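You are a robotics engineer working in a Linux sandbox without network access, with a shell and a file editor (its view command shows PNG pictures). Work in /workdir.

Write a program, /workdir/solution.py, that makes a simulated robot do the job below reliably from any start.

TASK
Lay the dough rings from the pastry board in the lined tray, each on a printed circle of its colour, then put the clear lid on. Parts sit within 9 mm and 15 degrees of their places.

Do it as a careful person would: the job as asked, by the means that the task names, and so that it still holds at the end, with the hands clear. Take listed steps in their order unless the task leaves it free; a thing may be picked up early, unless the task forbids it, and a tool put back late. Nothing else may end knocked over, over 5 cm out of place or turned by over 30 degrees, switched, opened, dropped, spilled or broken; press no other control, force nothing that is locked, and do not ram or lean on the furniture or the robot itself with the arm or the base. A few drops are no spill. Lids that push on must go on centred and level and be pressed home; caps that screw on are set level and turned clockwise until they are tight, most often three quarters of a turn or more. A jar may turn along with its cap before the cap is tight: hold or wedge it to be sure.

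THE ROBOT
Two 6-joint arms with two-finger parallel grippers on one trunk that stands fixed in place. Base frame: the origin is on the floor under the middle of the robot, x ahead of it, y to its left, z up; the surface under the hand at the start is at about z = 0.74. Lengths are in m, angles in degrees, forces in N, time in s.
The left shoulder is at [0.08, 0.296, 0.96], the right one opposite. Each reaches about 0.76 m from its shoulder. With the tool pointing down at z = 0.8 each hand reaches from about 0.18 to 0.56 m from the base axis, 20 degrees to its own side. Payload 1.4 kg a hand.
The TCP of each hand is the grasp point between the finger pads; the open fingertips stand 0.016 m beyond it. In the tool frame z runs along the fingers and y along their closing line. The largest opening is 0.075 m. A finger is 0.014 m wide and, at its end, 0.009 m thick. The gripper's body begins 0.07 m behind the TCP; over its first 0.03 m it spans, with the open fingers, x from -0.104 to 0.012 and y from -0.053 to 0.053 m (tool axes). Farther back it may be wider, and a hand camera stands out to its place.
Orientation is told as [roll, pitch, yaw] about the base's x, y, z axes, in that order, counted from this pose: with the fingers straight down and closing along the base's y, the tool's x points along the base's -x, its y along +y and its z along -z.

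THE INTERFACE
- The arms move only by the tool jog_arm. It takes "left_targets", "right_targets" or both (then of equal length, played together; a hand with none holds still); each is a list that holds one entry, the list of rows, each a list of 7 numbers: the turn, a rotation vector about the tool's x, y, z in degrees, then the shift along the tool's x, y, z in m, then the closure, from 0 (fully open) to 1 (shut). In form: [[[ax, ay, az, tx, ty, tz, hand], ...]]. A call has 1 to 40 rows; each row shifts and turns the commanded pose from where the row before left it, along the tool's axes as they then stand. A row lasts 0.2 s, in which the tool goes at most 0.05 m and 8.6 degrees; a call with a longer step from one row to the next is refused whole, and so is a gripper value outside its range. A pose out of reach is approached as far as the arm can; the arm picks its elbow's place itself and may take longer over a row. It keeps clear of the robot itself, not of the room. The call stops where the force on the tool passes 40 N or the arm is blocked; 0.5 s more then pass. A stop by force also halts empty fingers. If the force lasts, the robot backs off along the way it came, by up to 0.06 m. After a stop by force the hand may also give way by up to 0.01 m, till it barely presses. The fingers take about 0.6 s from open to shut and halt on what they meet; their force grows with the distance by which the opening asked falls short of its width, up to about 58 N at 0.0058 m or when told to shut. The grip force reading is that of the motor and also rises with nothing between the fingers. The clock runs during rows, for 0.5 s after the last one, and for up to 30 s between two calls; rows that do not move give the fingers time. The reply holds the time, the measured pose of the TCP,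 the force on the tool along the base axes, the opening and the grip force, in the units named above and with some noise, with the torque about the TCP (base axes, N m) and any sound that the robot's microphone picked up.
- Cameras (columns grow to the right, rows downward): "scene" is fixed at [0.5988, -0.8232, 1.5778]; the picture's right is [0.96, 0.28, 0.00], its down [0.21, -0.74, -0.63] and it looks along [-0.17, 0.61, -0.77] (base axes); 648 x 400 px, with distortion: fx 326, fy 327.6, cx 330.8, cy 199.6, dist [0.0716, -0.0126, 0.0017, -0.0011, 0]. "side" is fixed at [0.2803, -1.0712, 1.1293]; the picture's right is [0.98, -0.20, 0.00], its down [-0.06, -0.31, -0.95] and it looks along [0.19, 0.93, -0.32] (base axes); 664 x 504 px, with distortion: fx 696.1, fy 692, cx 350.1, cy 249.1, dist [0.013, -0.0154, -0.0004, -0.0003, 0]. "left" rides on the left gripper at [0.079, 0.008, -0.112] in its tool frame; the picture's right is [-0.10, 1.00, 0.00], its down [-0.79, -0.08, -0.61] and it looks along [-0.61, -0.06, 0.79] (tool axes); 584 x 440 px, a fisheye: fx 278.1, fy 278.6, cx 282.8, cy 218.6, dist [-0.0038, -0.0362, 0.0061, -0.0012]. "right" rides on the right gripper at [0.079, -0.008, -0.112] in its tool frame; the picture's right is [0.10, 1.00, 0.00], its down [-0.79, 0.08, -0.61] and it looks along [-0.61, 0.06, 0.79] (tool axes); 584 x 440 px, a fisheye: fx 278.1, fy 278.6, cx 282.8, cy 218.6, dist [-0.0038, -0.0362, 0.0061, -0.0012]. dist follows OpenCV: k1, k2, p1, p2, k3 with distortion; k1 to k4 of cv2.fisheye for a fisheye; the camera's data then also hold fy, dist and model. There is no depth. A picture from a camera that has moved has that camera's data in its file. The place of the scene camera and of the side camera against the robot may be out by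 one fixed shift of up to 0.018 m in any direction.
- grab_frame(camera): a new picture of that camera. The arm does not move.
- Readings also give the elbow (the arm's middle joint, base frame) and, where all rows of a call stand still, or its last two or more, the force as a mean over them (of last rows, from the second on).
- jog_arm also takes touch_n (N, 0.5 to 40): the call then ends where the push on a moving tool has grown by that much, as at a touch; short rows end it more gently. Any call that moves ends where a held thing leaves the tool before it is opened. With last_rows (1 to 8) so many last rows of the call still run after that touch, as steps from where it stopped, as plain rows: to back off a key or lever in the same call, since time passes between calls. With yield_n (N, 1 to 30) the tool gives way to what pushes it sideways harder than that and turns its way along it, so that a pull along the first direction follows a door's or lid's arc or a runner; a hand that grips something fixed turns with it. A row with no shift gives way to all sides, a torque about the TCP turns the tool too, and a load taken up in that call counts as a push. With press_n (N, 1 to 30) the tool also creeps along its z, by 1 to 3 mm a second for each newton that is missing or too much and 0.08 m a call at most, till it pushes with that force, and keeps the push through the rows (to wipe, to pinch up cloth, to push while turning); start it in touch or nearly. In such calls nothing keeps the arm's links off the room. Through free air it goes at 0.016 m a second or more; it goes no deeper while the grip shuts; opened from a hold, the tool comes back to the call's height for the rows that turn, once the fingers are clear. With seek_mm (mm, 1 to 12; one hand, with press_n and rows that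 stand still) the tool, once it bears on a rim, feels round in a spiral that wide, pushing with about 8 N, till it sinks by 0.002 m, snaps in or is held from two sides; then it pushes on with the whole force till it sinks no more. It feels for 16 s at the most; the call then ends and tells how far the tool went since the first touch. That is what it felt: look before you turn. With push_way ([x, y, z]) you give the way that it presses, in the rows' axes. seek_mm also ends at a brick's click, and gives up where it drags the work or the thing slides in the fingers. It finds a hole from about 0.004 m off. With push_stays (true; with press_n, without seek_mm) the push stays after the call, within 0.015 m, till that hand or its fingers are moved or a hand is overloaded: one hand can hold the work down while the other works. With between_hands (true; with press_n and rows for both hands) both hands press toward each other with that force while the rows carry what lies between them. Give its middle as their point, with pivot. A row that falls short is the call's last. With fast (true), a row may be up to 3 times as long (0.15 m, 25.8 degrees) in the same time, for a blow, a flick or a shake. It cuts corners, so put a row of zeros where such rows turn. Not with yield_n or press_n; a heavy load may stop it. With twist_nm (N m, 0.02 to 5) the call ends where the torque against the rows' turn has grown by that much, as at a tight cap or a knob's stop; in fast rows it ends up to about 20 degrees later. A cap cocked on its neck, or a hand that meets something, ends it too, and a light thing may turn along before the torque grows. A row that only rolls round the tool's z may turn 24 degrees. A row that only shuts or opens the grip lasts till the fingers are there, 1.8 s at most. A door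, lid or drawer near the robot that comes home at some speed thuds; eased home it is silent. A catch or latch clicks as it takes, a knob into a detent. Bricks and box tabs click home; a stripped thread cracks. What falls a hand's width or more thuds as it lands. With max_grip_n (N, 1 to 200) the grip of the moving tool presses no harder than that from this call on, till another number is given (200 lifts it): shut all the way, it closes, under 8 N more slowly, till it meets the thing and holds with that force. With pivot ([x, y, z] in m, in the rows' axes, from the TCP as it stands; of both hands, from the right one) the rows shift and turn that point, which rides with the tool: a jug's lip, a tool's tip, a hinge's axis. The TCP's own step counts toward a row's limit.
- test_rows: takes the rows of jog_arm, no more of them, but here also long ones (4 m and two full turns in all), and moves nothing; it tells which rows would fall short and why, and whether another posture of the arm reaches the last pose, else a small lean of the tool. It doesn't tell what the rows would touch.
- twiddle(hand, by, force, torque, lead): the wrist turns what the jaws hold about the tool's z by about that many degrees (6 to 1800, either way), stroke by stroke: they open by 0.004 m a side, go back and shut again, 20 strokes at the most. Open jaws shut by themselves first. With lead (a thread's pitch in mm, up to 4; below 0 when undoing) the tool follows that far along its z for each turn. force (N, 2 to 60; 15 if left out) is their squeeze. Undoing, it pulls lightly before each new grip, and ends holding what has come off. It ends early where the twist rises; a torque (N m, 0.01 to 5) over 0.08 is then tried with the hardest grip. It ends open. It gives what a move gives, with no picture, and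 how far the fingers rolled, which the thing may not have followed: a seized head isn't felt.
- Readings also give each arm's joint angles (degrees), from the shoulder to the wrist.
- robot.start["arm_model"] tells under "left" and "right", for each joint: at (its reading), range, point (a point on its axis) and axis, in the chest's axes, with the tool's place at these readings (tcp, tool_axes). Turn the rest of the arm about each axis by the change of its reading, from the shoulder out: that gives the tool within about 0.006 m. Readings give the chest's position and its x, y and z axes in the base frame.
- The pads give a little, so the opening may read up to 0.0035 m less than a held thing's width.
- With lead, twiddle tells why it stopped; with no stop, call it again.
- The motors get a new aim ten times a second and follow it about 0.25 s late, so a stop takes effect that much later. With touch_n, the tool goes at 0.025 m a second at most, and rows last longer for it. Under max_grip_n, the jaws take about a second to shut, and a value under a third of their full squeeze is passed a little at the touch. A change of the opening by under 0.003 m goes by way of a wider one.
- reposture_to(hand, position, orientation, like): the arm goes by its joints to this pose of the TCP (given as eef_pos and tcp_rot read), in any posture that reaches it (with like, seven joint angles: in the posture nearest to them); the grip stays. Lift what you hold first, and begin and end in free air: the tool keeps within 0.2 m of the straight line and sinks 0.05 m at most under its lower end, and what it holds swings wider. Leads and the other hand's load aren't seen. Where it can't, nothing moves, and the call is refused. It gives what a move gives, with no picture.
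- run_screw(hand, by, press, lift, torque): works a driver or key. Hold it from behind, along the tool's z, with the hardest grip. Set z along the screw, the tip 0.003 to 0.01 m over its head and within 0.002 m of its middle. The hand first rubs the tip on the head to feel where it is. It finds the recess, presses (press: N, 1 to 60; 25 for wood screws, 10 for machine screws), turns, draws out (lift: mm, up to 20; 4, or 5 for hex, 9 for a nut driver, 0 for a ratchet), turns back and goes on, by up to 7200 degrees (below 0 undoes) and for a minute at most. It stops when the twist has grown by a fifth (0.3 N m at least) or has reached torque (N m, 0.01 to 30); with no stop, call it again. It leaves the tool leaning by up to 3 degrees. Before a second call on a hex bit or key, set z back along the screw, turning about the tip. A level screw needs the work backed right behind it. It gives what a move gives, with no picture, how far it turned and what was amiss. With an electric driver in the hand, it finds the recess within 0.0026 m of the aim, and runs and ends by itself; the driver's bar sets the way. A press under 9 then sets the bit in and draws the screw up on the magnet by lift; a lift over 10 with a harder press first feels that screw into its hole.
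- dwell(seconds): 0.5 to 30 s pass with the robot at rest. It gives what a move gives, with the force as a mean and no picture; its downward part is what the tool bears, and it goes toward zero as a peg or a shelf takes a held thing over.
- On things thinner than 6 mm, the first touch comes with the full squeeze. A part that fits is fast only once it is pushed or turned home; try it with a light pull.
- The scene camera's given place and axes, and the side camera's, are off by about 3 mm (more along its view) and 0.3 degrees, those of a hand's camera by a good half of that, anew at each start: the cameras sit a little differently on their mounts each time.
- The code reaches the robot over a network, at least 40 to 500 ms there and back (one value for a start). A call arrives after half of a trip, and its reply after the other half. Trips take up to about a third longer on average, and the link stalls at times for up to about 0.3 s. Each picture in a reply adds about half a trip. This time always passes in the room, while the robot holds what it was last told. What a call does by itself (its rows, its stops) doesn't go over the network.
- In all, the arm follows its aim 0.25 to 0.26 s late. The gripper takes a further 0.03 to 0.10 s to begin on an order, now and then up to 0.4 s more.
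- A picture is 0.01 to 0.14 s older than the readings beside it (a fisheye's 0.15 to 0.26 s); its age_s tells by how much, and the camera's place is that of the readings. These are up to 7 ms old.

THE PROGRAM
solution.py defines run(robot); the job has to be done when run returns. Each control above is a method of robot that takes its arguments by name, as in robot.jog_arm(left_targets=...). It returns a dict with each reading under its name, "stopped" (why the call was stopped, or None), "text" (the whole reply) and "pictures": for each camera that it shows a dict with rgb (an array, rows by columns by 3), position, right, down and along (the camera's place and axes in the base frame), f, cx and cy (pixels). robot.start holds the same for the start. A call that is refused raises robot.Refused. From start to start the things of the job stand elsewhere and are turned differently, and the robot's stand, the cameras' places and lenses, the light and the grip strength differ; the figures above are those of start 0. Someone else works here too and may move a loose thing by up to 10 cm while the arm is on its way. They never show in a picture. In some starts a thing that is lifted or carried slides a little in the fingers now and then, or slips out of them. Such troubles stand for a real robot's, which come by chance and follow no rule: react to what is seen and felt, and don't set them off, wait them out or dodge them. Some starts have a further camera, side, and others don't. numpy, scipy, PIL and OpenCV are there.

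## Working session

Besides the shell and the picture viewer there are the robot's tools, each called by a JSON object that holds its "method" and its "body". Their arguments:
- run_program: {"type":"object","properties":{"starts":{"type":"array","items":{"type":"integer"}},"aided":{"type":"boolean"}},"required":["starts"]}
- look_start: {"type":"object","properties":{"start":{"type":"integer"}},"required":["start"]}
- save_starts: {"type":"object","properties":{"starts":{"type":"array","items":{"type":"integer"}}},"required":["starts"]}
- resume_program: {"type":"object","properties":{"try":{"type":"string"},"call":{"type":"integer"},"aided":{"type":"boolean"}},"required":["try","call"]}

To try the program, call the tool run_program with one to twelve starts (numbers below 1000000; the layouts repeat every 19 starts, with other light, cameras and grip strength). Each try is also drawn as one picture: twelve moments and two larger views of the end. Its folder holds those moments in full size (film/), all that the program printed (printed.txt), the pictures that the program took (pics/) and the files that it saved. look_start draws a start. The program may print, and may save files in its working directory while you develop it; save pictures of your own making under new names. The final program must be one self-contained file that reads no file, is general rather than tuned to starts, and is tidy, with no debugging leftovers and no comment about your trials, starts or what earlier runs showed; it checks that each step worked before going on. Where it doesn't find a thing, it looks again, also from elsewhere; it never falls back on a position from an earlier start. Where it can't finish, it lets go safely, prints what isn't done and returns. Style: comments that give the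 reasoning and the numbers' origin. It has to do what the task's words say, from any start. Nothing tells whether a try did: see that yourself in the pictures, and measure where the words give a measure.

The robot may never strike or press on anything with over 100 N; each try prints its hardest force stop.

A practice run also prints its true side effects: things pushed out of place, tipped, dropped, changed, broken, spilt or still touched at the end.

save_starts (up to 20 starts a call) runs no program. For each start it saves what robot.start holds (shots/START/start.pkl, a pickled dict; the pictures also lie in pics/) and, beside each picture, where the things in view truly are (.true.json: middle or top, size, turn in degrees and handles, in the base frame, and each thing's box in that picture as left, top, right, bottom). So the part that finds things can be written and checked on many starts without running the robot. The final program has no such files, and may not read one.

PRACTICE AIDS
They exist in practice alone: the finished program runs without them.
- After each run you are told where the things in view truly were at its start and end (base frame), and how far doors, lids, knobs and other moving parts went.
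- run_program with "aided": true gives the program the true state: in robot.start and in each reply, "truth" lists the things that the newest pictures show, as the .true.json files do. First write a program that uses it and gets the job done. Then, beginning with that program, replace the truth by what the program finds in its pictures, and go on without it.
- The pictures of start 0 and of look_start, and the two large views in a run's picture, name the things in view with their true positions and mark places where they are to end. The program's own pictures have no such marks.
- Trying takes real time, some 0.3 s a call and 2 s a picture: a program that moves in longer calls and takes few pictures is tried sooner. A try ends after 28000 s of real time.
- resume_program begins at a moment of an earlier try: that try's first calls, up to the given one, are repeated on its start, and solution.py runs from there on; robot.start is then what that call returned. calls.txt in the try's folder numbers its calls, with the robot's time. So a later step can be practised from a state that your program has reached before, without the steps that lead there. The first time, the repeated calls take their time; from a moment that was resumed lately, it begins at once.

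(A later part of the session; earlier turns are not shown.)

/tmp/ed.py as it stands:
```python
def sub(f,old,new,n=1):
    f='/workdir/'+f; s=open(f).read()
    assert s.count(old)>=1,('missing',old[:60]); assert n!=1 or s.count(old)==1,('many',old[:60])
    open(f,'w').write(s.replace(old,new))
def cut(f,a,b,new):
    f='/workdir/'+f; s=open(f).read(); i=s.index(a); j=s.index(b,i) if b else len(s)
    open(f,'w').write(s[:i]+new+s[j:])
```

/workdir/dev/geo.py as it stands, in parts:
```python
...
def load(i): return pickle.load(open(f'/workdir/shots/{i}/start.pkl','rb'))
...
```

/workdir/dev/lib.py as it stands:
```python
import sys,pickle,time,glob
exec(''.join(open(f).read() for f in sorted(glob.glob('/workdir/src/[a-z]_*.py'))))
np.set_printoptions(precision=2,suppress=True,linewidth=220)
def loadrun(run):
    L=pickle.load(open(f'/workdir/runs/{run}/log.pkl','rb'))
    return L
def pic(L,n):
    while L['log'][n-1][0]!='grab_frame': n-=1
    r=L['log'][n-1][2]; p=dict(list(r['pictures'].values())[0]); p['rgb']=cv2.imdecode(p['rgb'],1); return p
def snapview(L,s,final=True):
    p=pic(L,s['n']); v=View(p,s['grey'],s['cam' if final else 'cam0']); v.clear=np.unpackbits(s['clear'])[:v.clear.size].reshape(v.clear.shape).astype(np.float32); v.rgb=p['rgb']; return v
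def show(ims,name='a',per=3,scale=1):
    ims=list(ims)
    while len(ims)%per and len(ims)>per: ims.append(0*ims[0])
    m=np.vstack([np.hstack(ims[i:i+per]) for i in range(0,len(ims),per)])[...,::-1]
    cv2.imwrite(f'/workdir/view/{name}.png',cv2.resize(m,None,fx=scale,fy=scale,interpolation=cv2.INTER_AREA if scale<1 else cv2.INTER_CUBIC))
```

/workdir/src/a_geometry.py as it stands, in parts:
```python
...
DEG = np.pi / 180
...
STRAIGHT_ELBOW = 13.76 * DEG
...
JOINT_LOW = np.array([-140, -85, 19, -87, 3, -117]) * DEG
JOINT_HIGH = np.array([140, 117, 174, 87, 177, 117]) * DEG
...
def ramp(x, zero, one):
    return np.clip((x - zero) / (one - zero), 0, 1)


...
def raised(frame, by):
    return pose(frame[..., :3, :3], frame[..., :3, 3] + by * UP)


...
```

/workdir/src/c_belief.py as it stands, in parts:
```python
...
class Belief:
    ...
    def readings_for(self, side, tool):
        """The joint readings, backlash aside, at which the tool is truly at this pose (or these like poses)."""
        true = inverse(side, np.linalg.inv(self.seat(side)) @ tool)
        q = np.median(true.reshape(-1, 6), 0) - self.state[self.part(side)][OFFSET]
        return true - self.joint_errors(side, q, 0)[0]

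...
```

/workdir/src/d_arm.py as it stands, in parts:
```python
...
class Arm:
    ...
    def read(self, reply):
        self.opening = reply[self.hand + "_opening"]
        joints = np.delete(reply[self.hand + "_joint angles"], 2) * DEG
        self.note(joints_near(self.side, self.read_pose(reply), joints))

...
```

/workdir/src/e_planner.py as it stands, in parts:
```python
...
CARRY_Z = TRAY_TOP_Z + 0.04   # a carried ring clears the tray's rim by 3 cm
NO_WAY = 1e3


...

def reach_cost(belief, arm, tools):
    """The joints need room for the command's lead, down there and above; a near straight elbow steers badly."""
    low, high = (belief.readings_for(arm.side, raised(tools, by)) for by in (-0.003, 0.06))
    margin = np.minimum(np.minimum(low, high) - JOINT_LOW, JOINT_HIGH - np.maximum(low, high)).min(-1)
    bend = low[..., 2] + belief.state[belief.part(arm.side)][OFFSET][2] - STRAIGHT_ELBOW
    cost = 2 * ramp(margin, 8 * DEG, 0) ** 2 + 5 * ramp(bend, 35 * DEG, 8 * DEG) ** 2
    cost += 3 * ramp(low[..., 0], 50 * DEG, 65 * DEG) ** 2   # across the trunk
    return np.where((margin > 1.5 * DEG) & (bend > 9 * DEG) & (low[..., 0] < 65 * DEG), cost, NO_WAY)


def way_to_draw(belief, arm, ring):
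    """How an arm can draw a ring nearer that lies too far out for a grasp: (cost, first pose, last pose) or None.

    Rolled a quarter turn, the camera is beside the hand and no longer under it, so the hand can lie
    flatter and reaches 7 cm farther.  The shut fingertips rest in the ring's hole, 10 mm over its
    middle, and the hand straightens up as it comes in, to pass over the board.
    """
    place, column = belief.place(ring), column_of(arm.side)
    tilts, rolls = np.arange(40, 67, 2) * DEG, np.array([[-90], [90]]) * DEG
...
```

```bash
cd /workdir && sed -n 1,330p src/f_job.py
```

```text
# ---------------------------------------------------------------- the job

# Survey stations as (azimuth toward the robot's middle, radius, hand's yaw from radial, tilt), in degrees
# and m.  The yaws differ so that the wrist's errors show.  The left hand keeps inside its own shoulder.
SURVEY = {"right": [(25, 0.27, -10, -5), (5, 0.36, 15, 3), (15, 0.46, -25, 12), (45, 0.44, -15, 12), (55, 0.36, 15, 0)],
          "left": [(45, 0.38, 10, 3), (50, 0.27, -10, -6), (10, 0.24, 25, -8), (8, 0.36, 30, 3), (10, 0.5, 15, 18),
                   (28, 0.52, -15, 20)]}
SURVEY_Z = 0.93
RELAY_COST = 4   # what setting a ring down and taking it anew counts, beside the costs of the grasps
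MOST_STEPS = 90  # about three times what the job takes when all goes well


class HeldRing:
    """The ring in a hand: its middle and axis in tool axes, and the tilt at which it lies level."""
    WIDTH = 0.04, 0.056

    def __init__(self, arm, ring, place):
        self.arm, self.ring = arm, ring
        self.middle = carry(np.linalg.inv(arm.tool), place) * (1, 0, 1)   # the jaws centre it
        self.axis = arm.tool[2, :3].copy()
        self.tilt = np.arctan2(-self.axis[0], -self.axis[2])

    def find_in(self, view):
        """Find it in the hand anew, as it may have slid, and leave it out of the picture."""
        tool = self.arm.tool
        axis, expected = tool[:3, :3] @ self.axis, carry(tool, self.middle)
        clear, view.clear = view.clear, np.ones_like(view.clear)
        seeds = [expected + tool[:3, :3] @ step for step in ((0, 0, 0), (0, 0, 0.006), (0.006, 0, 0), (-0.006, 0, 0))]
        fits = [fit for seed in seeds if (fit := view.fit_ring(self.ring.colour, seed, axis))]
        view.clear = clear
        if fits:
            change = max(fits, key=lambda fit: fit[1])[0] - expected
            sight = unit(expected - view.eye)
            if np.linalg.norm(change) < 0.005:   # its size gives the range to 2 mm only, less well than the grasp did
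                change -= 0.7 * (change @ sight) * sight
            self.middle = self.middle + change @ tool[:3, :3]
        view.hide(view.ring_outline(carry(tool, self.middle), axis)[0])


class HeldLid:
    """The lid in a hand, with its pose in tool axes."""
    WIDTH = 0.013, 0.026

    def __init__(self, arm, lid):
        self.arm, self.in_hand = arm, np.linalg.inv(arm.tool) @ lid

    @property
    def middle(self):
        return self.in_hand[:3, 3]

    def tool_for(self, lid):
        return lid @ np.linalg.inv(self.in_hand)

    def find_in(self, view):
        """Find it in the hand anew: it may slide, or swing about the line along which the jaws close."""
        expected = self.arm.tool @ self.in_hand
        for step in ((0, 0, 0, 0, 0, 0), (0, 0, 0, 0, 0.12, 0), (0, 0, 0, 0, -0.12, 0), (0, 0, -0.008, 0, 0, 0)):
            seen = view.fit_lid(expected @ small_pose(np.array(step)), (0.005, 0.002, 0.003, 0.03, 0.08, 0.04))
            if seen is not None:
                self.in_hand = np.linalg.inv(self.arm.tool) @ seen
                break
        view.see_through(self.arm.tool @ self.in_hand)


class Job:
    def __init__(self, robot):
        self.belief = Belief()
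        self.arms = [Arm(robot, hand, self.belief) for hand in ("right", "left")]
        self.active = None     # the arm that is out over the table
        self.held = None
        self.surveys = 0
        self.inspected = False   # whether the tray has been looked over since a ring was last moved
        self.lid_at = None       # where the lid was last let go
        self.lid_tries = 0
        self.lid_is_on = False

    # -- getting about

    def station(self, arm, azimuth, radius, yaw, tilt, z=SURVEY_Z):
        azimuth, yaw = arm.side * azimuth * DEG, arm.side * yaw * DEG
        while True:   # drawn in until the elbow is well bent
            position = column_of(arm.side) * (1, 1, 0) + radius * turn(2, azimuth)[:, 0] + z * UP
            tool, radius = pose(heading(azimuth + yaw, tilt * DEG), position), radius - 0.01
            if inverse(arm.side, tool)[2] > STRAIGHT_ELBOW + 28 * DEG:
                return tool

    def rise(self, arm):
        """The poses that lift a hand straight up to carrying height, if it is lower."""
        short = CARRY_Z - carry(arm.tool, GRASP)[2]
        return [raised(arm.tool, short)] if short > 0.012 else []

    def park(self, arm):
        """High and close to its own column, where the other arm can pass."""
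        arm.go(*self.rise(arm), self.station(arm, -30 if arm.side > 0 else 0, 0.27, 0, 25, 1.13), stride=0.035)

    def travel(self, arm, goal):
        """Go to a pose over the things; the other arm first gets out of the way."""
        if self.active is not arm:
            self.park(next(other for other in self.arms if other is not arm))
            self.active = arm
        if not arm.command_known:
            arm.go(*self.rise(arm))
            arm.fix_command()
        arm.go(*self.rise(arm), goal)

    def check_grip(self):
        if self.held and self.held.arm.opening < self.held.WIDTH[0]:
            raise Setback("the load has slipped out of the fingers")

    def look(self, arm):
        self.check_grip()
        view = arm.view()
        if self.held:
            self.held.find_in(view)
        self.belief.see(arm, view)
        return view

    def over(self, point, swing=0):
        """An arm (the nearer, or the one that is busy) and a pose from which it sees a point from above."""
        arm = self.held.arm if self.held else min(self.arms, key=lambda a: np.linalg.norm(point - column_of(a.side)))
        reach = point - column_of(arm.side)
        azimuth = np.clip(arm.side * np.arctan2(reach[1], reach[0]) / DEG + swing, 0 if arm.side < 0 else -40, 60)
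        radius = np.clip(np.hypot(*reach[:2]) - 0.04, 0.24, 0.54)
        if isinstance(self.held, HeldLid):   # the lid stays as it hangs, and its own half length from the trunk
            position = column_of(arm.side) + np.clip(radius, 0.38, 0.47) * turn(2, arm.side * azimuth * DEG)[:, 0]
            return arm, pose(arm.tool[:3, :3], (*position[:2], SURVEY_Z))
        return arm, self.station(arm, azimuth, radius, -swing, np.interp(radius, (0.24, 0.4, 0.54), (-8, 2, 20)))

    def look_at(self, point, swing=0):
        arm, station = self.over(point, swing)
        self.travel(arm, station)
        self.look(arm)

    def survey(self):
        """Look over the whole table; later rounds stand a little differently."""
        shift, self.surveys = self.surveys % 3, self.surveys + 1
        for arm in self.arms:
            for azimuth, radius, yaw, tilt in SURVEY[arm.hand]:
                self.travel(arm, self.station(arm, azimuth + 4 * shift, radius, yaw * (1 - shift), tilt + 2 * shift))
                self.look(arm)
        self.belief.rest_rings()

    def find_tray(self):
        belief = self.belief
        for swing, ahead in ((0, 0), (-10, 0.06), (10, -0.06), (0, 0.12), (-20, 0)):
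            if belief.cell_colours is None and belief.tray_hint is not None:
                self.look_at(belief.tray_hint + (ahead, 0, 0), swing)
        if belief.cell_colours is None and not self.held:
            self.survey()
        if belief.cell_colours is None:
            raise Setback("the tray was not found")

    # -- one ring

    def pick(self, arm, ring, tilt_costs):
        belief = self.belief
        planned = belief.place(ring)
        _, rotation, opening = Grasps(belief, arm, planned, ring).best(tilt_costs)
        arm.set_opening(opening)
        self.travel(arm, raised(aim(planned, rotation), max(CARRY_Z - planned[2], 0.04)))
        for height in (0.025, 0.004):
            self.look(arm)
            if ring not in belief.rings or np.linalg.norm(belief.place(ring) - planned) > 0.01:
                raise Setback("a ring is not where it was")
            goal = aim(belief.place(ring), rotation)
            arm.go(raised(goal, height), stride=0.012)
        arm.trim(raised(goal, 0.003), across=0.002)
        arm.go(raised(arm.tool, goal[2, 3] - arm.tool[2, 3] - 0.001), free=False)
        place = belief.place(ring)
        arm.grip(0)
        belief.hand_was_at(place)
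        if not HeldRing.WIDTH[0] < (width := arm.opening) < HeldRing.WIDTH[1]:
            ring.bad_yaws.append(np.arctan2(-rotation[0, 1], rotation[1, 1]))
            arm.grip(opening)
            raise Setback(f"the jaws closed to {width:.3f} m, not on a ring")
        belief.forget(ring)
        self.held = HeldRing(arm, ring, place)

    def lay(self, target):
        """Set the held ring down at target(), which follows the belief as the pictures refine it."""
        held, arm, belief = self.held, self.held.arm, self.belief
        planned = target()
        _, rotation, opening = Grasps(belief, arm, planned).best(tilt_change_cost(TILTS, held.tilt))
        self.travel(arm, raised(aim(planned, rotation, held.middle), CARRY_Z - planned[2]))
        for height in (0.025, 0.004):
            self.look(arm)
            if belief.cell_colours is None or np.linalg.norm(target() - planned) > 0.015 or not self.free_for_ring(target()):
                raise Setback("the place for a ring has moved or is taken")
            goal = aim(target(), rotation, held.middle)
            arm.go(raised(goal, height), stride=0.012)
        arm.trim(raised(goal, 0.003), [held.middle])
        arm.go(raised(arm.tool, goal[2, 3] - arm.tool[2, 3]), free=False)
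        self.check_grip()
        place = carry(arm.tool, held.middle) * (1, 1, 0) + planned[2] * UP
        arm.grip(opening)
        self.held = None
        belief.hand_was_at(place)
        belief.add(held.ring, place, (0.003, 0.003, 0.0015))
        arm.go(*self.rise(arm), stride=0.015)
        self.look(arm)

    def carry_ring(self, arm, ring, tilt_costs, cell, place):
        """To a cell's circle, or else to a resting place."""
        if not self.held:
            self.pick(arm, ring, tilt_costs)
        self.lay(lambda: place if cell is None else self.spot_on(cell))
        ring.layings += cell is not None

    def draw_nearer(self, arm, ring, first, last):
        belief = self.belief
        planned = belief.place(ring)
        arm.set_opening(0)
        self.travel(arm, raised(first, CARRY_Z - planned[2]))
        for height in (0.03, 0.01):
            self.look(arm)
            if ring not in belief.rings or np.linalg.norm(belief.place(ring) - planned) > 0.01:
                raise Setback("a ring is not where it was")
            goal = pose(first[:3, :3], first[:3, 3] + belief.place(ring) - planned)
            arm.go(raised(goal, height), stride=0.012)
        arm.trim(raised(goal, 0.01), [FINGERTIP], across=0.003, height=0.006)
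        # The outstretched arm gives about a centimetre for a newton, so aiming this low presses lightly.
        arm.go(raised(goal, -0.016), stride=0.01, free=False)
        arm.go(raised(last, -0.016), stride=0.008, free=False)
        belief.forget(ring)
        belief.add(ring, carry(last, FINGERTIP) * (1, 1, 0) + planned[2] * UP, (0.008, 0.008, 0.001))
        arm.go(*self.rise(arm), stride=0.015)
        self.look(arm)

    # -- the lid

    def find_lid(self):
        """The lid's pose, on the table, on the tray or leaning between them; it is sought all round."""
        right, left = self.arms
        stations = [self.over(self.lid_at, swing) for swing in (0, -15, 15)] if self.lid_at is not None else []
        stations += [(right, self.station(right, *s)) for s in ((-20, 0.3, 10, 0), (-30, 0.42, 20, 8), (0, 0.36, 0, 3),
                                                                (-45, 0.3, 25, 0), (35, 0.4, -15, 5))]
        for arm, station in stations + [(left, self.station(left, 20, 0.36, 0, 3))]:
            self.travel(arm, station)
            view = arm.view()
            for z in (TABLE_Z + LID_LIP, TRAY_TOP_Z):
                lid = view.spot_lid(z)
                for _ in range(2):   # the second fit mends what a poor first guess left
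                    lid = None if lid is None else view.fit_lid(lid, (0.02, 0.02, 0.02, 0.1, 0.1, 0.1))
                if lid is not None:
                    return self.look_through(arm, view, lid)
        raise Setback("the lid was not found")

    def look_through(self, arm, view, lid):
        """Take in a picture that shows the lid; the lid's pose follows any correction of the camera's."""
        from_camera = np.linalg.inv(view.camera) @ lid
        view.see_through(lid)
        self.belief.see(arm, view)
        return view.camera @ from_camera

    def lid_seat(self, lid):
        """Where the lid belongs, turned whichever way round is nearer to how it lies."""
        middle, yaw, _ = self.belief.tray_box()
        seat = pose(turn(2, yaw), (*middle, TRAY_TOP_Z + 0.0015))
        return seat if seat[:3, 0] @ lid[:3, 0] > 0 else seat @ pose(turn(2, np.pi), 0)

    def lid_sits(self, lid):
        """Its lips leave it 3 to 5 mm of play in the tray; one that rides on the tray's rim lifts that side by 9 mm."""
        corners = np.array([(x, y, 0) for x in (-1, 1) for y in (-1, 1)]) * (*LID_HALF, 0)
        off = carry(lid, corners) - carry(self.lid_seat(lid), corners)
        return np.linalg.norm(off.mean(0)[:2]) < 0.007 and np.abs(off[:, :2]).max() < 0.012 and np.abs(off[:, 2]).max() < 0.006

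    def take_lid(self, lid):
        # The grasp, in the lid's axes: the jaws close across the handle, at a tilt that reaches both places.
        grasps = aim(0.013 * UP, heading(np.array([0, np.pi])[:, None], np.arange(0, 37, 4) * DEG)).reshape(-1, 4, 4)
        costs = np.array([sum(reach_cost(self.belief, arm, at @ grasps) for at in (lid, self.lid_seat(lid)))
                          + 3 * grasps[:, 0, 2] ** 2 + (arm.side < 0) for arm in self.arms])
        if costs.min() >= NO_WAY:
            raise Setback("the lid lies out of reach")
        which, grasp = np.unravel_index(costs.argmin(), costs.shape)
        arm, grasp = self.arms[which], grasps[grasp]
        arm.set_opening(0.055)
        self.travel(arm, raised(lid @ grasp, 0.09))
        for height in (0.03, 0.001):
            view = arm.view()
            self.lid_at, lid = lid[:3, 3], view.fit_lid(lid, (0.01, 0.01, 0.004, 0.015, 0.015, 0.05))
            if lid is None:
                raise Setback("the lid is not where it was")
            lid = self.look_through(arm, view, lid)
            arm.go(raised(lid @ grasp, height), stride=0.012)
        arm.trim(lid @ grasp, across=0.002)
        arm.grip(0, LID_GRIP)
        if not HeldLid.WIDTH[0] < (width := arm.opening) < HeldLid.WIDTH[1]:
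            arm.grip(0.055)
            raise Setback(f"the jaws closed to {width:.3f} m, not on the lid's handle")
        self.held, arm.load = HeldLid(arm, lid), LID_WEIGHT

    def seat_lid(self):
        held, arm = self.held, self.held.arm
        clear = LID_LIP + 0.045   # over the tray's rim, for the way across
        for _ in range(2):        # straight up, then level as it is seen to hang
            lid = arm.tool @ held.in_hand
            level = turn(2, np.arctan2(lid[1, 0], lid[0, 0]))
            arm.go(held.tool_for(pose(level, (*lid[:2, 3], TRAY_TOP_Z + clear))), stride=0.012)
            self.look(arm)
        for height in (clear, LID_LIP + 0.018, LID_LIP + 0.004):
            seat = self.lid_seat(lid)
            arm.go(held.tool_for(raised(seat, height)), stride=0.015)
            self.look(arm)
            if self.belief.cell_colours is None:
                arm.go(raised(arm.tool, clear - height), stride=0.012)
                raise Setback("the tray has moved")
        goal = held.tool_for(self.lid_seat(lid))
        ends = carry(held.in_hand, [(0.1, 0, 0), (-0.1, 0, 0)])
        arm.trim(raised(goal, LID_LIP + 0.003), ends, across=0.002, height=0.005)
        arm.go(goal, stride=0.006, free=False)
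        self.lid_tries += 1
        self.let_go(0.008)

    def let_go(self, lower_by):
        """Hand the load's weight over to what lies under it, press lightly, open and draw back."""
        held, arm = self.held, self.held.arm
        arm.load = 0
        arm.go(raised(arm.tool, -lower_by), stride=0.006, free=False)
        arm.grip(held.WIDTH[1] + 0.019)
        self.lose_hold()
        arm.go(raised(arm.tool, 0.07), stride=0.015)

    def lose_hold(self):
        """The hand is empty now; what it held is to be sought under it."""
        under = carry(self.held.arm.tool, self.held.middle)
        if isinstance(self.held, HeldLid):
            self.lid_at = under
        else:
            self.belief.lost_at = under
```

```bash
cd /workdir && sed -n 330,520p src/f_job.py; ls runs; ls runs/010*
```

```text
            self.belief.lost_at = under
        self.held.arm.load, self.held = 0, None

    # -- what to do next

    def free_for_ring(self, point, but=None, gap=-0.004):
        return all(np.linalg.norm((self.belief.place(ring) - point)[:2]) > 2 * RING_RADIUS + gap
                   for ring in self.belief.rings if ring is not but)

    def seat_of(self, cell):
        return self.belief.cells()[cell] + TUBE_HEIGHT * UP

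    def spot_on(self, cell):
        """Where to lay a ring on a circle: up to 3 mm off its middle, away from neighbours that lie too near."""
        seat, push = self.seat_of(cell), np.zeros(3)
        for ring in self.belief.rings:
            away = (seat - self.belief.place(ring)) * (1, 1, 0)
            push += unit(away) * max(2 * RING_RADIUS + 0.005 - np.linalg.norm(away), 0)
        return seat + unit(push) * min(np.linalg.norm(push), 0.003)

    def loose_rings(self):
        """Rings that don't lie flat on a circle of their colour.  Of the task's 9 mm, 3 are kept for the
        pictures' errors; for a ring that has been laid three times, half as much."""
        belief, loose = self.belief, []
        for ring in belief.rings:
            off = belief.place(ring) - self.seat_of(belief.cell_colours == ring.colour)
            if np.linalg.norm(off[:, :2], axis=1).min() > (0.006 if ring.layings < 3 else 0.0075) or off[0, 2] > 0.004:
                loose.append(ring)
        return loose

    def cell_for(self, ring):
        """Its own circle if it lies near one, else the farthest free one of its colour: then the camera,
        which hangs low behind the hand at long reach, passes over empty paper."""
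        belief = self.belief
        cells = [cell for cell in np.flatnonzero(belief.cell_colours == ring.colour) if self.free_for_ring(self.seat_of(cell), ring)]
        own = [cell for cell in cells if ring in belief.rings and np.linalg.norm(self.seat_of(cell) - belief.place(ring)) < 0.03]
        return max(own or cells, key=lambda cell: self.seat_of(cell)[0], default=None)

    def resting_places(self, but=None):
        """Flat, free places between the arms where a ring can wait: on the board, or else on the table."""
        places = []
        for x, y in itertools.product(np.arange(0.3, 0.6, 0.035), np.arange(-0.06, 0.25, 0.035)):
            point = np.array([x, y, 0])
            edge = box_distance(point, self.belief.board) if self.belief.board else 1
            if (edge < -0.032 or edge > 0.055) and box_distance(point, self.belief.tray_box()) > 0.06:
                point[2] = self.belief.level_at(point)[0] + TUBE_HEIGHT
                if self.free_for_ring(point, but, gap=0.015):
                    places.append(point)
        return places

    def plan(self, rings):
        """The best next move with one of these rings, as (cost, ring, function that makes the move), or None."""
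        belief, memory = self.belief, {}

        def by_tilt(arm, point, but=None):
            key = arm.side, tuple(point), but
            if key not in memory:
                memory[key] = Grasps(belief, arm, point, but).by_tilt
            return memory[key]

        def onward(costs):
            """For each tilt of taking, the least cost of setting down."""
            return (costs + tilt_change_cost(TILTS, TILTS[:, None])).min(1)

        moves, hard, places = [], [], self.resting_places()
        for ring in rings:
            cell = self.cell_for(ring)
            in_hand = ring not in belief.rings
            near_goal = None if in_hand or box_distance(belief.place(ring), belief.tray_box()) > 0 else ring
            laying = [onward(by_tilt(arm, self.seat_of(cell), near_goal)) if cell is not None else 0 * TILTS for arm in self.arms]
            # Far circles go first, and rings that gave trouble last.
            priority = 3 * ring.failures - (0 if cell is None else 30 * self.seat_of(cell)[0])
            if in_hand:
                as_held = np.where(np.arange(len(TILTS)) == np.abs(TILTS - self.held.tilt).argmin(), 0, NO_WAY)
                taking = [as_held + NO_WAY * (arm is not self.held.arm) for arm in self.arms]
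            else:
                taking = [by_tilt(arm, belief.place(ring), ring) for arm in self.arms]
            for arm, take, lay in zip(self.arms, taking, laying):
                extra = priority + 0.7 * (arm is not self.active)
                if cell is not None and (cost := (take + lay).min()) < NO_WAY:
                    moves.append((cost + extra, ring, partial(self.carry_ring, arm, ring, lay, cell, None)))
                for place in places if take.min() < NO_WAY and (cell is not None or near_goal or in_hand) else []:
                    rest = onward(by_tilt(arm, place))
                    later = min((by_tilt(other, place) + costs).min() for other, costs in zip(self.arms, laying))
                    if (cost := (take + rest).min() + later) < NO_WAY:
                        cost += RELAY_COST + extra + (place[2] < BOARD_Z + 0.002)
                        moves.append((cost, ring, partial(self.carry_ring, arm, ring, rest, None, place)))
            if not in_hand and cell is not None and np.min(taking) > RELAY_COST:
                hard.append((ring, priority + 2 * RELAY_COST))
        for ring, extra in hard:   # a draw is mostly followed by a relay; planning one takes long, so only where it may win
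            for arm in self.arms:
                far = np.linalg.norm((belief.place(ring) - column_of(arm.side))[:2]) > 0.58
                if far and all(move[0] > extra + 2 for move in moves) and (way := way_to_draw(belief, arm, ring)):
                    moves.append((way[0] + extra, ring, partial(self.draw_nearer, arm, ring, *way[1:])))
        return min(moves, key=lambda move: move[0], default=None)

    def empty_cells(self):
        laid = [self.belief.place(ring) for ring in set(self.belief.rings) - set(self.loose_rings())]
        return [cell for cell in range(len(CELLS)) if all(np.linalg.norm(self.seat_of(cell) - p) > 0.02 for p in laid)]

    def step_with_rings(self):
        """Do the next thing for the rings; False if there is nothing more to do for them."""
        belief = self.belief
        if belief.lost_at is not None and not self.held:
            point, belief.lost_at = belief.lost_at, None
            for swing in (0, 12, -12):
                if len(belief.rings) < len(CELLS):
                    self.look_at(point, swing)
        elif move := self.plan([self.held.ring] if self.held else [r for r in self.loose_rings() if r.failures < 6]):
            self.inspected = False
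            try:
                move[2]()
            except Setback:
                move[1].failures += 1
                raise
        elif self.held:
            self.set_down()
        elif not self.inspected:
            for ahead, swing in ((-0.06, -8), (0.09, 8)):
                self.look_at(belief.cells().mean(0) + (ahead, 0, 0), swing)
            self.inspected = True
        elif self.empty_cells() and self.surveys < 4:
            self.survey()
        else:
            return False
        return True

    def step_with_lid(self):
        """Do the next thing for the lid; False if there is nothing more to do for it."""
        if not self.held:
            lid = self.find_lid()
            if self.belief.cell_colours is None:
                raise Setback("the tray has moved")
            self.lid_is_on = self.lid_sits(lid)
            if self.lid_is_on or self.lid_tries >= 4:
                return False
            self.take_lid(lid)
        self.seat_lid()
        return True

    def set_down(self):
        """Put the load down right where it is; the soft arm stops with a few newtons on whatever is there."""
        middle = carry(self.held.arm.tool, self.held.middle)
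        self.let_go(middle[2] - self.belief.level_at(middle)[0] - TUBE_HEIGHT)

    def recover(self):
        """After a setback: learn whether the hand still holds its load, and lift it clear."""
        arm = self.active or self.arms[0]
        arm.read(arm.robot.dwell(seconds=1))
        if self.held and arm.opening < self.held.WIDTH[0]:
            self.lose_hold()
        attempt(arm.go, *self.rise(arm))

    def work(self):
        """First the rings, then the lid.  Gives what isn't done."""
        undone, stages = {}, [self.step_with_rings, self.step_with_lid]

        def step():
            if self.belief.cell_colours is None:
                self.find_tray()
            elif not stages[0]():
                if stages.pop(0) == self.step_with_rings:
                    undone.update({cell: f"a {COLOURS[self.belief.cell_colours[cell]]} circle has no ring on it"
                                   for cell in self.empty_cells()})

        for _ in range(MOST_STEPS):
            if stages and not attempt(step):
                self.recover()
        return list(undone.values()) + ["the rings are not all laid"] * (len(stages) == 2) + ["the lid is not on"] * (not self.lid_is_on)


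def attempt(action, *arguments):
    """Whether an action went through; a setback is told."""
    try:
        action(*arguments)
        return True
    except Setback as setback:
        print("Setback:", setback)
        return False


def run(robot):
    job = Job(robot)
    attempt(job.survey)
    undone = job.work()
    if job.held:
        attempt(job.set_down)
    if job.active:
        attempt(job.park, job.active)
    print("Not done: " + "; ".join(undone) if undone else "The rings lie on their circles and the lid is on.")
002_start1
004_start0
005_start0
005_start3
006_start0
007_start0
008_start0
008_start12
009_start0
009_start12
010_start38
010_start45
010_start48
010_start50
runs/010_start38:
calls.txt
events.txt
film
film.png
log.pkl
pics
printed.txt
solution.py

runs/010_start45:
calls.txt
events.txt
film
film.png
log.pkl
pics
printed.txt
solution.py

runs/010_start48:
calls.txt
events.txt
film
film.png
log.pkl
pics
printed.txt
solution.py

runs/010_start50:
calls.txt
events.txt
film
film.png
log.pkl
pics
printed.txt
solution.py
```

```bash
cd /workdir && sed -n 1,140p runs/010_start38/events.txt | cut -c1-200; cat runs/010_start38/printed.txt | head -30
```

```text
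  0     0 SURVEY
  5     6   see r (0, 17) 8 - [-0.  0.  0.] +0[279.  69. 770.] +0[256. 250. 763.] +0[328. 280. 767.] +1[350.  74. 764.] +1[279. 144. 763.] +1[425. 176. 764.] +1[354. 244. 748.] +2[285.  15. 748.]
  7    10   see r (7, 20) 11 - [-7.8  4.7  1.3] +0[398. -18. 771.] +1[482. -17. 763.] +2[412.  85. 757.]
  9    13   see r (1, 13) 14 - [ 0.3 -0.9  1. ] +0[617. -17. 748.] +2[665. 168. 748.] +2[642. 255. 748.]
 11    17   see r (13, 23) 14 - [-2.4  0.6  5.6]
 13    21   see r (10, 17) 14 - [-0.9  0.1 -0.1]
 18    33   see l (9, 13) 14 - [-6.7 -4.   7.3]
 20    36   see l (10, 11) 15 - [ 1.3 -0.7  0.8] +2[478. 318. 748.]
 22    40   see l (7, 7) 15 - [-0.   0.9  1.7]
 24    43   see l (9, 11) 15 - [ 0.2  2.2 -0.5]
 26    46   see l (6, 10) 15 - [ 1.7 -1.   1. ]
 28    49   see l (4, 16) 15 - [-0.6 -1.6 -2.4]
 28    49   board (array([0.4, 0.1]), 1.5707963267948966, array([0.2, 0.2])) tray [ 0.   0.   0.  58.7 64.3]
 31    58   see r (22, 22) 15 T [-0.3 -0.8 -0.7]
 31    58 plan 15 0.8s -17.1
 31    58 PICK right cocoa [359.  81. 757.] cost 0.1 yaw/tilt 46 12 open 64
 33    63   see r (10, 10) 15 T [ 1.2 -0.9 -0. ] ~0[-0.  -3.2 -0. ] ~2[ 1.  -3.2 -0. ] ~2[ 1.4 -3.1 -0. ]
 35    66   see r (7, 8) 15 T [-0.6  0.  -0.1] +1[374.  33. 757.] -1[359.  80. 757.]
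 35    66 SETBACK a ring is not where it was
 37    69 plan 15 1.1s -17.1
 37    69 PICK right cocoa [504. -12. 756.] cost 0.1 yaw/tilt 33 18 open 72
 39    73   see r (12, 12) 15 T [ 0.2  0.7 -0. ]
 41    75   see r (7, 7) 15 T [ 0.5 -0.6  0.2]
 44    80   trim [-2.5 -2.3 -0.2] -> [-0.3 -0.   0.8] 2
 46    84   grip 0.0496 6.0 at [501.5  -9.2 758.4]
 46    84   held [ 0.4 -0.  11. ] 18
 46    84 LAY [ 573. -203.  752.] cost 0.1 yaw/tilt 11 18 open 66
 48    87   inhand (array([ 0.8, -1.6, 11.1]), np.float64(0.79)) -> [ 0.7 -1.6 11.2]
 48    87   see r (7, 7) 14 T [-0.8  0.1 -1.6]
 50    90   inhand (array([ 0.7, -1.4, 10.9]), np.float64(0.77)) -> [ 0.6 -1.4 11. ]
 50    90   see r (6, 6) 14 T [-0.1 -0.6  0.1]
 52    93   trim [-1.4 -1.4 -1.4] -> [-0.8 -0.7 -1. ] 1
 54    96   grip 0.0665 0.0 at [ 572.6 -201.8  755.3]
 56    98   see r (7, 7) 15 T [2.3 1.2 0.1]
 56    98   laid off [-4.9 -1.9 -0. ]
 56    98 plan 14 0.9s -14.8
 56    98 PICK right cocoa [376.  33. 757.] cost 0.6 yaw/tilt 94 12 open 63
 58   105   see r (8, 8) 15 T [ 0.5 -0.6 -0.2]
 60   107   see r (3, 3) 15 T [-0.4 -0.9 -0.5]
 61   109   trim [-0.   1.2  1.3] -> [-0.   1.2  1.3] 0
 63   112   grip 0.0493 6.2 at [375.2  34.5 758.4]
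 63   112   held [ 2.  -0.   9.5] 12
 63   112 LAY [ 516. -203.  752.] cost 0.0 yaw/tilt 12 12 open 69
 65   118   inhand (array([ 4. , -0.6,  8.3]), np.float64(0.69)) -> [ 3.2 -0.6  9.5]
 65   118   see r (10, 10) 14 T [ 0.1 -0.   0.1]
 67   121   inhand (array([ 3.4, -0.2,  9.1]), np.float64(0.58)) -> [ 3.2 -0.1  9.4]
 67   121   see r (8, 8) 14 T [-0.2 -0.3 -0.3]
 68   123   trim [-1.2  0.2  0.1] -> [-1.2  0.2  0.1] 0
 70   126   grip 0.0695 0.1 at [ 517.  -201.9  754.7]
 72   128   see r (12, 12) 15 T [ 0.6 -0.1 -0.2]
 72   128   laid off [-5.4 -0.5 -0. ]
 72   128 plan 13 0.9s -12.3
 72   128 PICK right cocoa [438. 179. 757.] cost 1.4 yaw/tilt 52 30 open 73
 74   133   see r (6, 6) 15 T [ 0.7 -0.1  1.2]
 76   136   see r (4, 4) 15 T [-0.5 -0.1 -0.2]
 77   138   trim [-0.5  0.7  0.9] -> [-0.5  0.7  0.9] 0
 79   141   grip 0.0503 6.9 at [437.3 183.2 759.7]
 79   141   held [ 3.8 -0.   9.7] 30
 79   141 LAY [ 457. -203.  752.] cost 0.5 yaw/tilt 14 30 open 73
 81   146   inhand (array([ 6.6, -0.5,  8.6]), np.float64(0.69)) -> [ 5.7 -0.4 10.1]
 81   146   see r (10, 10) 14 T [-0.4  0.5 -0.5]
 83   149   inhand (array([ 6.6, -0.4,  7.6]), np.float64(0.79)) -> [ 5.7 -0.3  9.2]
 83   149   see r (7, 7) 14 T [-1.  -0.3 -0.7]
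 85   152   trim [-3.  -0.3 -1.4] -> [0.1 0.4 0. ] 1
 87   155   grip 0.0721 0.1 at [ 462.9 -201.3  755.5]
 89   157   see r (12, 12) 15 T [ 0.4 -1.  -0. ]
 89   157   laid off [2.8 2.1 0.1]
 89   157 plan 12 1.0s -9.3
 89   157 PICK right cocoa [288. 153. 757.] cost 2.7 yaw/tilt 57 12 open 73
 91   163   see r (5, 5) 15 T [-0.2  0.4 -0. ]
 93   165   see r (5, 5) 15 T [0.1 0.5 1. ]
 95   169   trim [-0.2  2.1  1.7] -> [-0.2  0.6  0.5] 1
 97   173   grip 0.0497 7.2 at [287.7 154.6 759.3]
 97   173   held [ 2.2 -0.  11.2] 12
 97   173 LAY [ 398. -202.  752.] cost 0.0 yaw/tilt 16 12 open 69
 99   178   inhand (array([ 3.7, -0.4,  9. ]), np.float64(0.71)) -> [ 2.7 -0.4 10.5]
 99   178   see r (13, 13) 14 T [-0.3  0.2 -0.1]
101   180   inhand (array([ 3.5, -0.3,  8.7]), np.float64(0.69)) -> [ 2.8 -0.2  9.9]
101   180   see r (8, 8) 14 T [-0.7 -0.3 -0.3]
102   182   trim [-0.2  0.8  0.3] -> [-0.2  0.8  0.3] 0
104   185   grip 0.07 0.0 at [ 400.7 -200.4  753.2]
106   187   see r (15, 15) 15 T [ 0.6 -0.4 -0.2]
106   187   laid off [-3.4  1.8 -0.1]
106   187 plan 11 1.2s -8.5
106   187 PICK right plain [420.  -7. 758.] cost 8.8 yaw/tilt 39 18 open 73
108   191   see r (11, 11) 15 T [-1.3  0.  -0.6]
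110   194   see r (6, 6) 15 T [ 0.1 -0.   0.3]
111   196   trim [0.2 1.3 0.9] -> [0.2 1.3 0.9] 0
113   200   grip 0.0506 5.1 at [420.7  -4.7 758.9]
113   200   held [ 2.7 -0.   8.5] 19
113   200 LAY [ 575. -138.  752.] cost 8.8 yaw/tilt 41 18 open 58
115   203   inhand (array([ 7. , -0.5,  7.2]), np.float64(0.31)) -> [ 3.3 -0.5  8.3]
115   203   see r (5, 5) 14 T [0.6 0.2 0.5]
117   206   inhand (array([ 7.2, -0.5,  7.3]), np.float64(0.69)) -> [ 6.1 -0.4  9.1]
117   206   see r (3, 3) 14 T [-0.7 -0.6 -0.2]
122   213   trim [-3.5 -3.3  4.3] -> [-4.  -3.   1.5] 4
124   216   grip 0.0578 0.0 at [ 573.1 -139.2  756.9]
126   218   see r (5, 5) 15 T [-0.6 -0.3 -0.1]
126   218   laid off [-5.5 -4.4  0.4]
126   218 plan 10 1.2s -8.3
126   218 PICK right pandan [432.  81. 757.] cost 9.0 yaw/tilt 46 30 open 73
128   223   see r (5, 5) 15 T [-0.3  0.1 -0.5]
130   225   see r (1, 1) 15 T [-0.  -0.1 -0.1]
131   227   trim [-1.4 -0.1 -0.4] -> [-1.4 -0.1 -0.4] 0
133   231   grip 0.0507 7.6 at [432.5  85.3 759.4]
133   231   held [ 4.3 -0.   9.2] 31
133   231 LAY [ 575. -267.  752.] cost 8.5 yaw/tilt 40 30 open 58
135   236   inhand (array([ 7.7, -0.1,  5.5]), np.float64(0.98)) -> [ 7.7 -0.1  5.5]
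135   236   see r (8, 8) 14 T [-1.1 -0.9 -1.1]
137   239   inhand (array([7.6, 0.1, 5.3]), np.float64(0.9)) -> [7.5 0.1 5.4]
137   239   see r (4, 4) 14 T [-0.4 -0.2 -0.1]
141   245   trim [-2.1 -1.3 -1.2] -> [-1.2 -0.4 -0. ] 3
143   248   grip 0.0574 0.1 at [ 579.3 -260.   755.3]
145   250   see r (8, 8) 15 T [-2.6 -0.2 -0.6] ~2[1.2 3.6 0.8]
145   250   laid off [1.  6.7 0.8]
145   250 plan 9 1.4s -11.4
145   250 PICK right pandan [289.   9. 757.] cost 4.0 yaw/tilt 71 30 open 73
147   256   see r (2, 2) 15 T [ 0.6 -0.1  0.1]
149   258   see r (2, 2) 15 T [-0.4 -0.4 -0.4]
150   260   trim [-0.8  1.5  1.1] -> [-0.8  1.5  1.1] 0
152   264   grip 0.0498 6.1 at [288.   14.7 759.4]
152   264   held [ 5.9 -0.   8.5] 31
152   264 LAY [ 516. -267.  752.] cost 3.5 yaw/tilt 52 30 open 58
154   269   inhand (array([9.2, 0.3, 4.8]), np.float64(0.88)) -> [9.2 0.2 4.8]
154   269   see r (11, 11) 14 T [-1.7 -0.3 -0.8]
156   271   inhand (array([10.1,  0.2,  3.5]), np.float64(0.67)) -> [9.6 0.2 4.4]
156   271   see r (4, 4) 14 T [-0.9 -0.4 -1.2]
158   275   trim [-0.3 -1.8  0.2] -> [ 0.1 -1.   1.2] 1
160   277   grip 0.0577 0.1 at [ 522.8 -260.   753.2]
162   279   see r (12, 12) 15 T [-0.8 -0.4 -0.3] ~2[0.9 4.2 0.9]
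162   279   laid off [1.7 7.2 0.9]
162   279 plan 8 1.9s -8.9
162   279 PICK right plain [288.  79. 759.] cost 6.6 yaw/tilt 89 30 open 73
164   286   see r (2, 2) 15 T [-0.2  0.2  0.1]
166   288   see r (1, 1) 15 T [0.1 0.1 0.1]
167   290   trim [-0.8  1.6  1.8] -> [-0.8  1.6  1.8] 0
169   294   grip 0.0506 9.9 at [285.   82.9 759.5]
169   294   held [ 4.3 -0.   7.2] 31
169   294 LAY [ 516. -140.  752.] cost 5.2 yaw/tilt 49 30 open 58
171   298   inhand (array([7.3, 0.8, 5.8]), np.float64(0.56)) -> [6.1 0.7 7.3]
66 Setback: a ring is not where it was
The rings lie on their circles and the lid is on.
```

View /workdir/runs/010_start38/film.png

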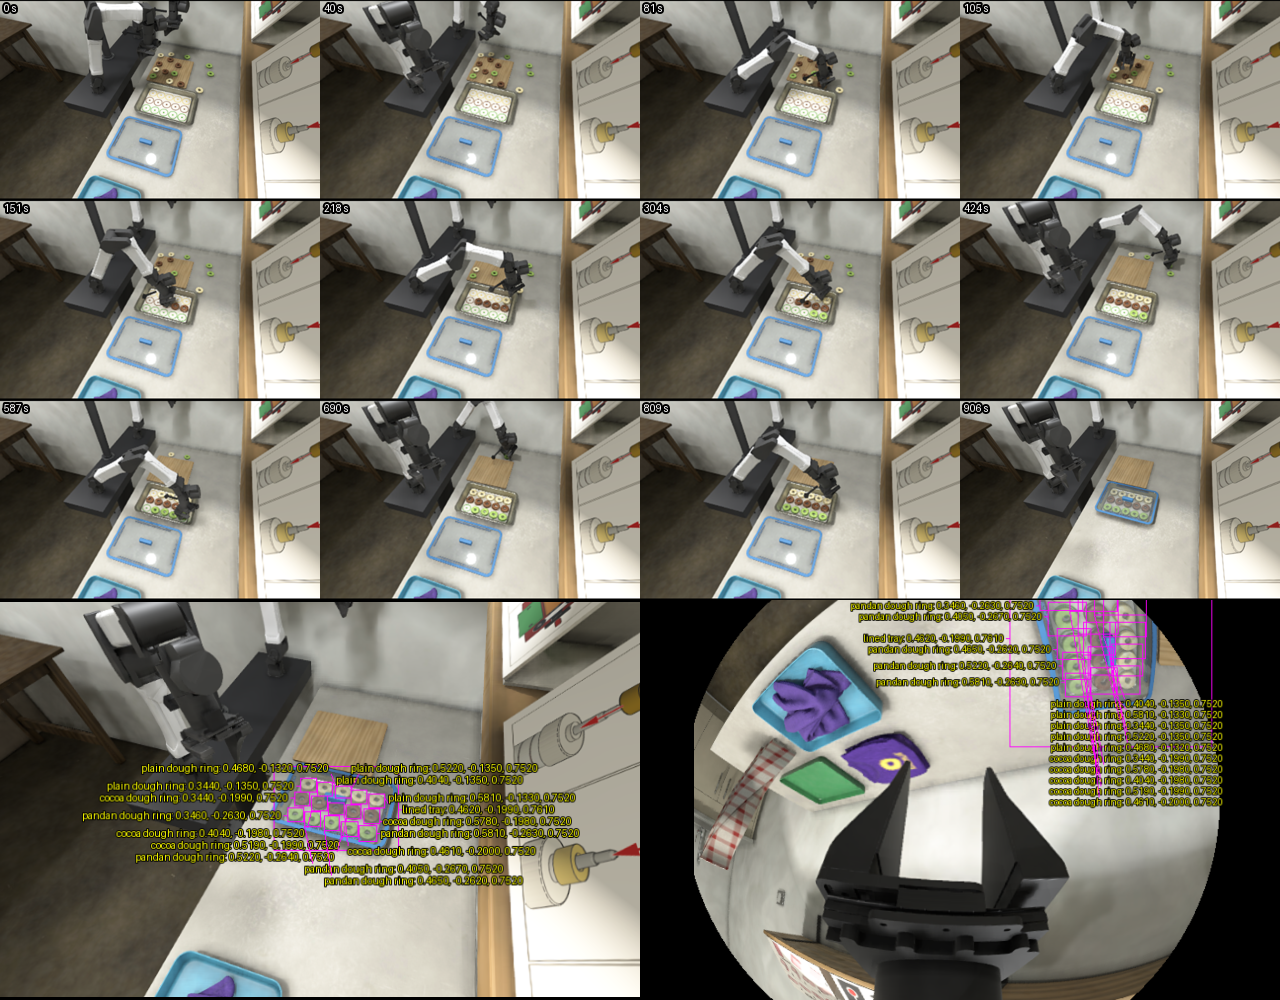

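```bash
cd /workdir && cp -r src /tmp/src_bak2 && python3 - <<'E'
exec(open('/tmp/ed.py').read())
cut('src/e_planner.py','def reach_cost','def way_to_draw','''def reach_cost(belief, arm, tools):
    """The joints need room for the command's lead, down there and above, and the elbow has to stay bent."""
    low, high = (belief.readings_for(arm.side, raised(tools, by)) for by in (-0.003, 0.06))
    margin = np.minimum(np.minimum(low, high) - JOINT_LOW, JOINT_HIGH - np.maximum(low, high)).min(-1)
    elbow = np.minimum(low, high)[..., 2]
    cost = 2 * ramp(margin, 8 * DEG, 0) ** 2 + 5 * ramp(elbow, LEAST_ELBOW + 16 * DEG, LEAST_ELBOW) ** 2
    cost += 3 * ramp(low[..., 0], 50 * DEG, 65 * DEG) ** 2   # across the trunk
    return np.where((margin > 1.5 * DEG) & (elbow > LEAST_ELBOW) & (low[..., 0] < 65 * DEG), cost, NO_WAY)


''')
sub('src/e_planner.py','NO_WAY = 1e3\n','''# With the elbow straighter than this, its friction (some 2 N m) reads as a force near the 40 N stop.
LEAST_ELBOW = STRAIGHT_ELBOW + 19 * DEG
NO_WAY = 1e3
''')
E
cd dev; export OMP_NUM_THREADS=1; python3 - <<'E'
import pickle,numpy as np
L=pickle.load(open('layouts.pkl','rb'))
for i in range(19):
    l=L[i]; P=np.array([p for c,p in l['rings']]); print(i,np.round(l['tray'][0][:2],3),l['tray'][1],'rings x',P[:,0].min().round(3),P[:,0].max().round(3),'y',P[:,1].min().round(3),P[:,1].max().round(3), 'offboard',(P[:,2]<.752).sum())
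E
(timeout 500 python3 paper.py 9 12 7 > /tmp/p1.txt &  timeout 500 python3 paper.py 9 4 11 13 > /tmp/p2.txt; wait); cat /tmp/p1.txt /tmp/p2.txt
```

```text
0 [ 0.454 -0.203] -90.0 rings x 0.267 0.688 y -0.022 0.31 offboard 5
1 [ 0.42  -0.195] -90.0 rings x 0.255 0.738 y -0.026 0.353 offboard 5
2 [ 0.53  -0.103] -92.0 rings x 0.387 0.7 y 0.107 0.47 offboard 4
3 [ 0.509 -0.189] -91.0 rings x 0.33 0.74 y 0.007 0.323 offboard 6
4 [ 0.484 -0.203] -89.0 rings x 0.3 0.756 y -0.003 0.337 offboard 5
5 [ 0.497 -0.204] -88.0 rings x 0.301 0.692 y -0.018 0.327 offboard 5
6 [ 0.52  -0.095] -90.0 rings x 0.336 0.775 y 0.081 0.461 offboard 6
7 [ 0.504 -0.204] -91.0 rings x 0.279 0.747 y -0.068 0.353 offboard 5
8 [ 0.47  -0.195] -90.0 rings x 0.337 0.701 y -0.006 0.37 offboard 5
9 [ 0.47  -0.195] -90.0 rings x 0.304 0.732 y -0.011 0.358 offboard 4
10 [ 0.374 -0.15 ] -92.0 rings x 0.204 0.642 y -0.035 0.396 offboard 4
11 [ 0.52  -0.095] -90.0 rings x 0.374 0.775 y 0.081 0.43 offboard 4
12 [ 0.595 -0.208] -91.0 rings x 0.363 0.779 y -0.012 0.345 offboard 5
13 [ 0.482 -0.197] -90.0 rings x 0.315 0.755 y -0.013 0.342 offboard 6
14 [ 0.443 -0.196] -89.0 rings x 0.229 0.705 y 0.006 0.351 offboard 4
15 [ 0.432 -0.204] -88.0 rings x 0.232 0.679 y -0.057 0.349 offboard 6
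16 [ 0.42  -0.195] -90.0 rings x 0.227 0.66 y -0.035 0.353 offboard 5
17 [ 0.385 -0.182] -85.0 rings x 0.189 0.669 y 0.035 0.401 offboard 3
18 [ 0.436 -0.194] -90.0 rings x 0.246 0.659 y -0.006 0.332 offboard 5
12 LLLDRLLLLRLLLRLRLLDDRLDDDRL left [] board [0.51 0.09]
      Dl [731. 246.]->[701. 248.] 2.1 tilt 42 q3 55
      r [387.   7.] 1.9(43, 46) q3 128 -> 4 [ 711. -274.] 22.2(-10, 46)
      r [459.   7.] 1.9(38, 46) q3 113 -> 14 [ 714. -146.] 27.9(25, 46)
      l [701. 248.] 2.3(-5, 40) q3 45 -> 10 [ 479. -142.] 9.4(-41, 37)
      Dl [779. 102.]->[709. 173.] 12.2 tilt 62 q3 35
      Dl [709. 173.]->[699. 202.] 5.4 tilt 40 q3 58
      Dr [724. -11.]->[696.  -0.] 21.6 tilt 56 q3 45
      Dl [696.  -0.]->[709.  69.] 23.0 tilt 50 q3 50
      Dl [709.  69.]->[696. 138.] 7.3 tilt 46 q3 53
7 LLLLLLLLLRLRLRLRLLDDL left [] board [0.44 0.09]
      l [670.  79.] 1.8(-20, 43) q3 50 -> 10 [ 388. -138.] 11.6(-41, 37)
      Dr [747. -68.]->[684. -37.] 25.6 tilt 54 q3 41
      Dl [684. -37.]->[633.  11.] 3.0 tilt 52 q3 50
      r [633.  11.] 2.8(16, 43) q3 45 -> 0 [ 385. -266.] 11.2(-36, 40)
4 LLLLLLRLLLLLLRLLDRL left [] board [0.43 0.1 ]
      r [409. 151.] 0.6(58, 30) q3 65 -> 4 [ 603. -265.] 9.1(40, 30)
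      l [644.  25.] 3.0(-25, 40) q3 43 -> 10 [ 365. -141.] 10.1(-37, 37)
      Dl [756.  35.]->[663.  71.] 8.0 tilt 62 q3 36
11 LLLLLDLLLLLRLLLLDL left [] board [0.47 0.22]
      Dl [759. 290.]->[659. 291.] 2.3 tilt 48 q3 50
      r [387. 107.] 1.0(51, 37) q3 96 -> 4 [ 637. -159.] 9.2(38, 37)
      r [493.  81.] 1.6(77, 40) q3 70 -> 14 [637. -31.] 10.1(37, 40)
      Dl [775. 101.]->[679. 128.] 6.6 tilt 62 q3 39
      l [679. 128.] 2.0(-16, 40) q3 46 -> 10 [403. -31.] 9.3(-38, 37)
13 LLRLLLLLLRLLRLRLLDLDL left [] board [0.43 0.1 ]
      Dl [654.  -2.]->[627.  12.] 1.8 tilt 40 q3 55
      r [627.  12.] 2.0(17, 43) q3 49 -> 0 [ 365. -261.] 11.3(-35, 40)
      Dl [755.  43.]->[661.  78.] 6.2 tilt 62 q3 40
```

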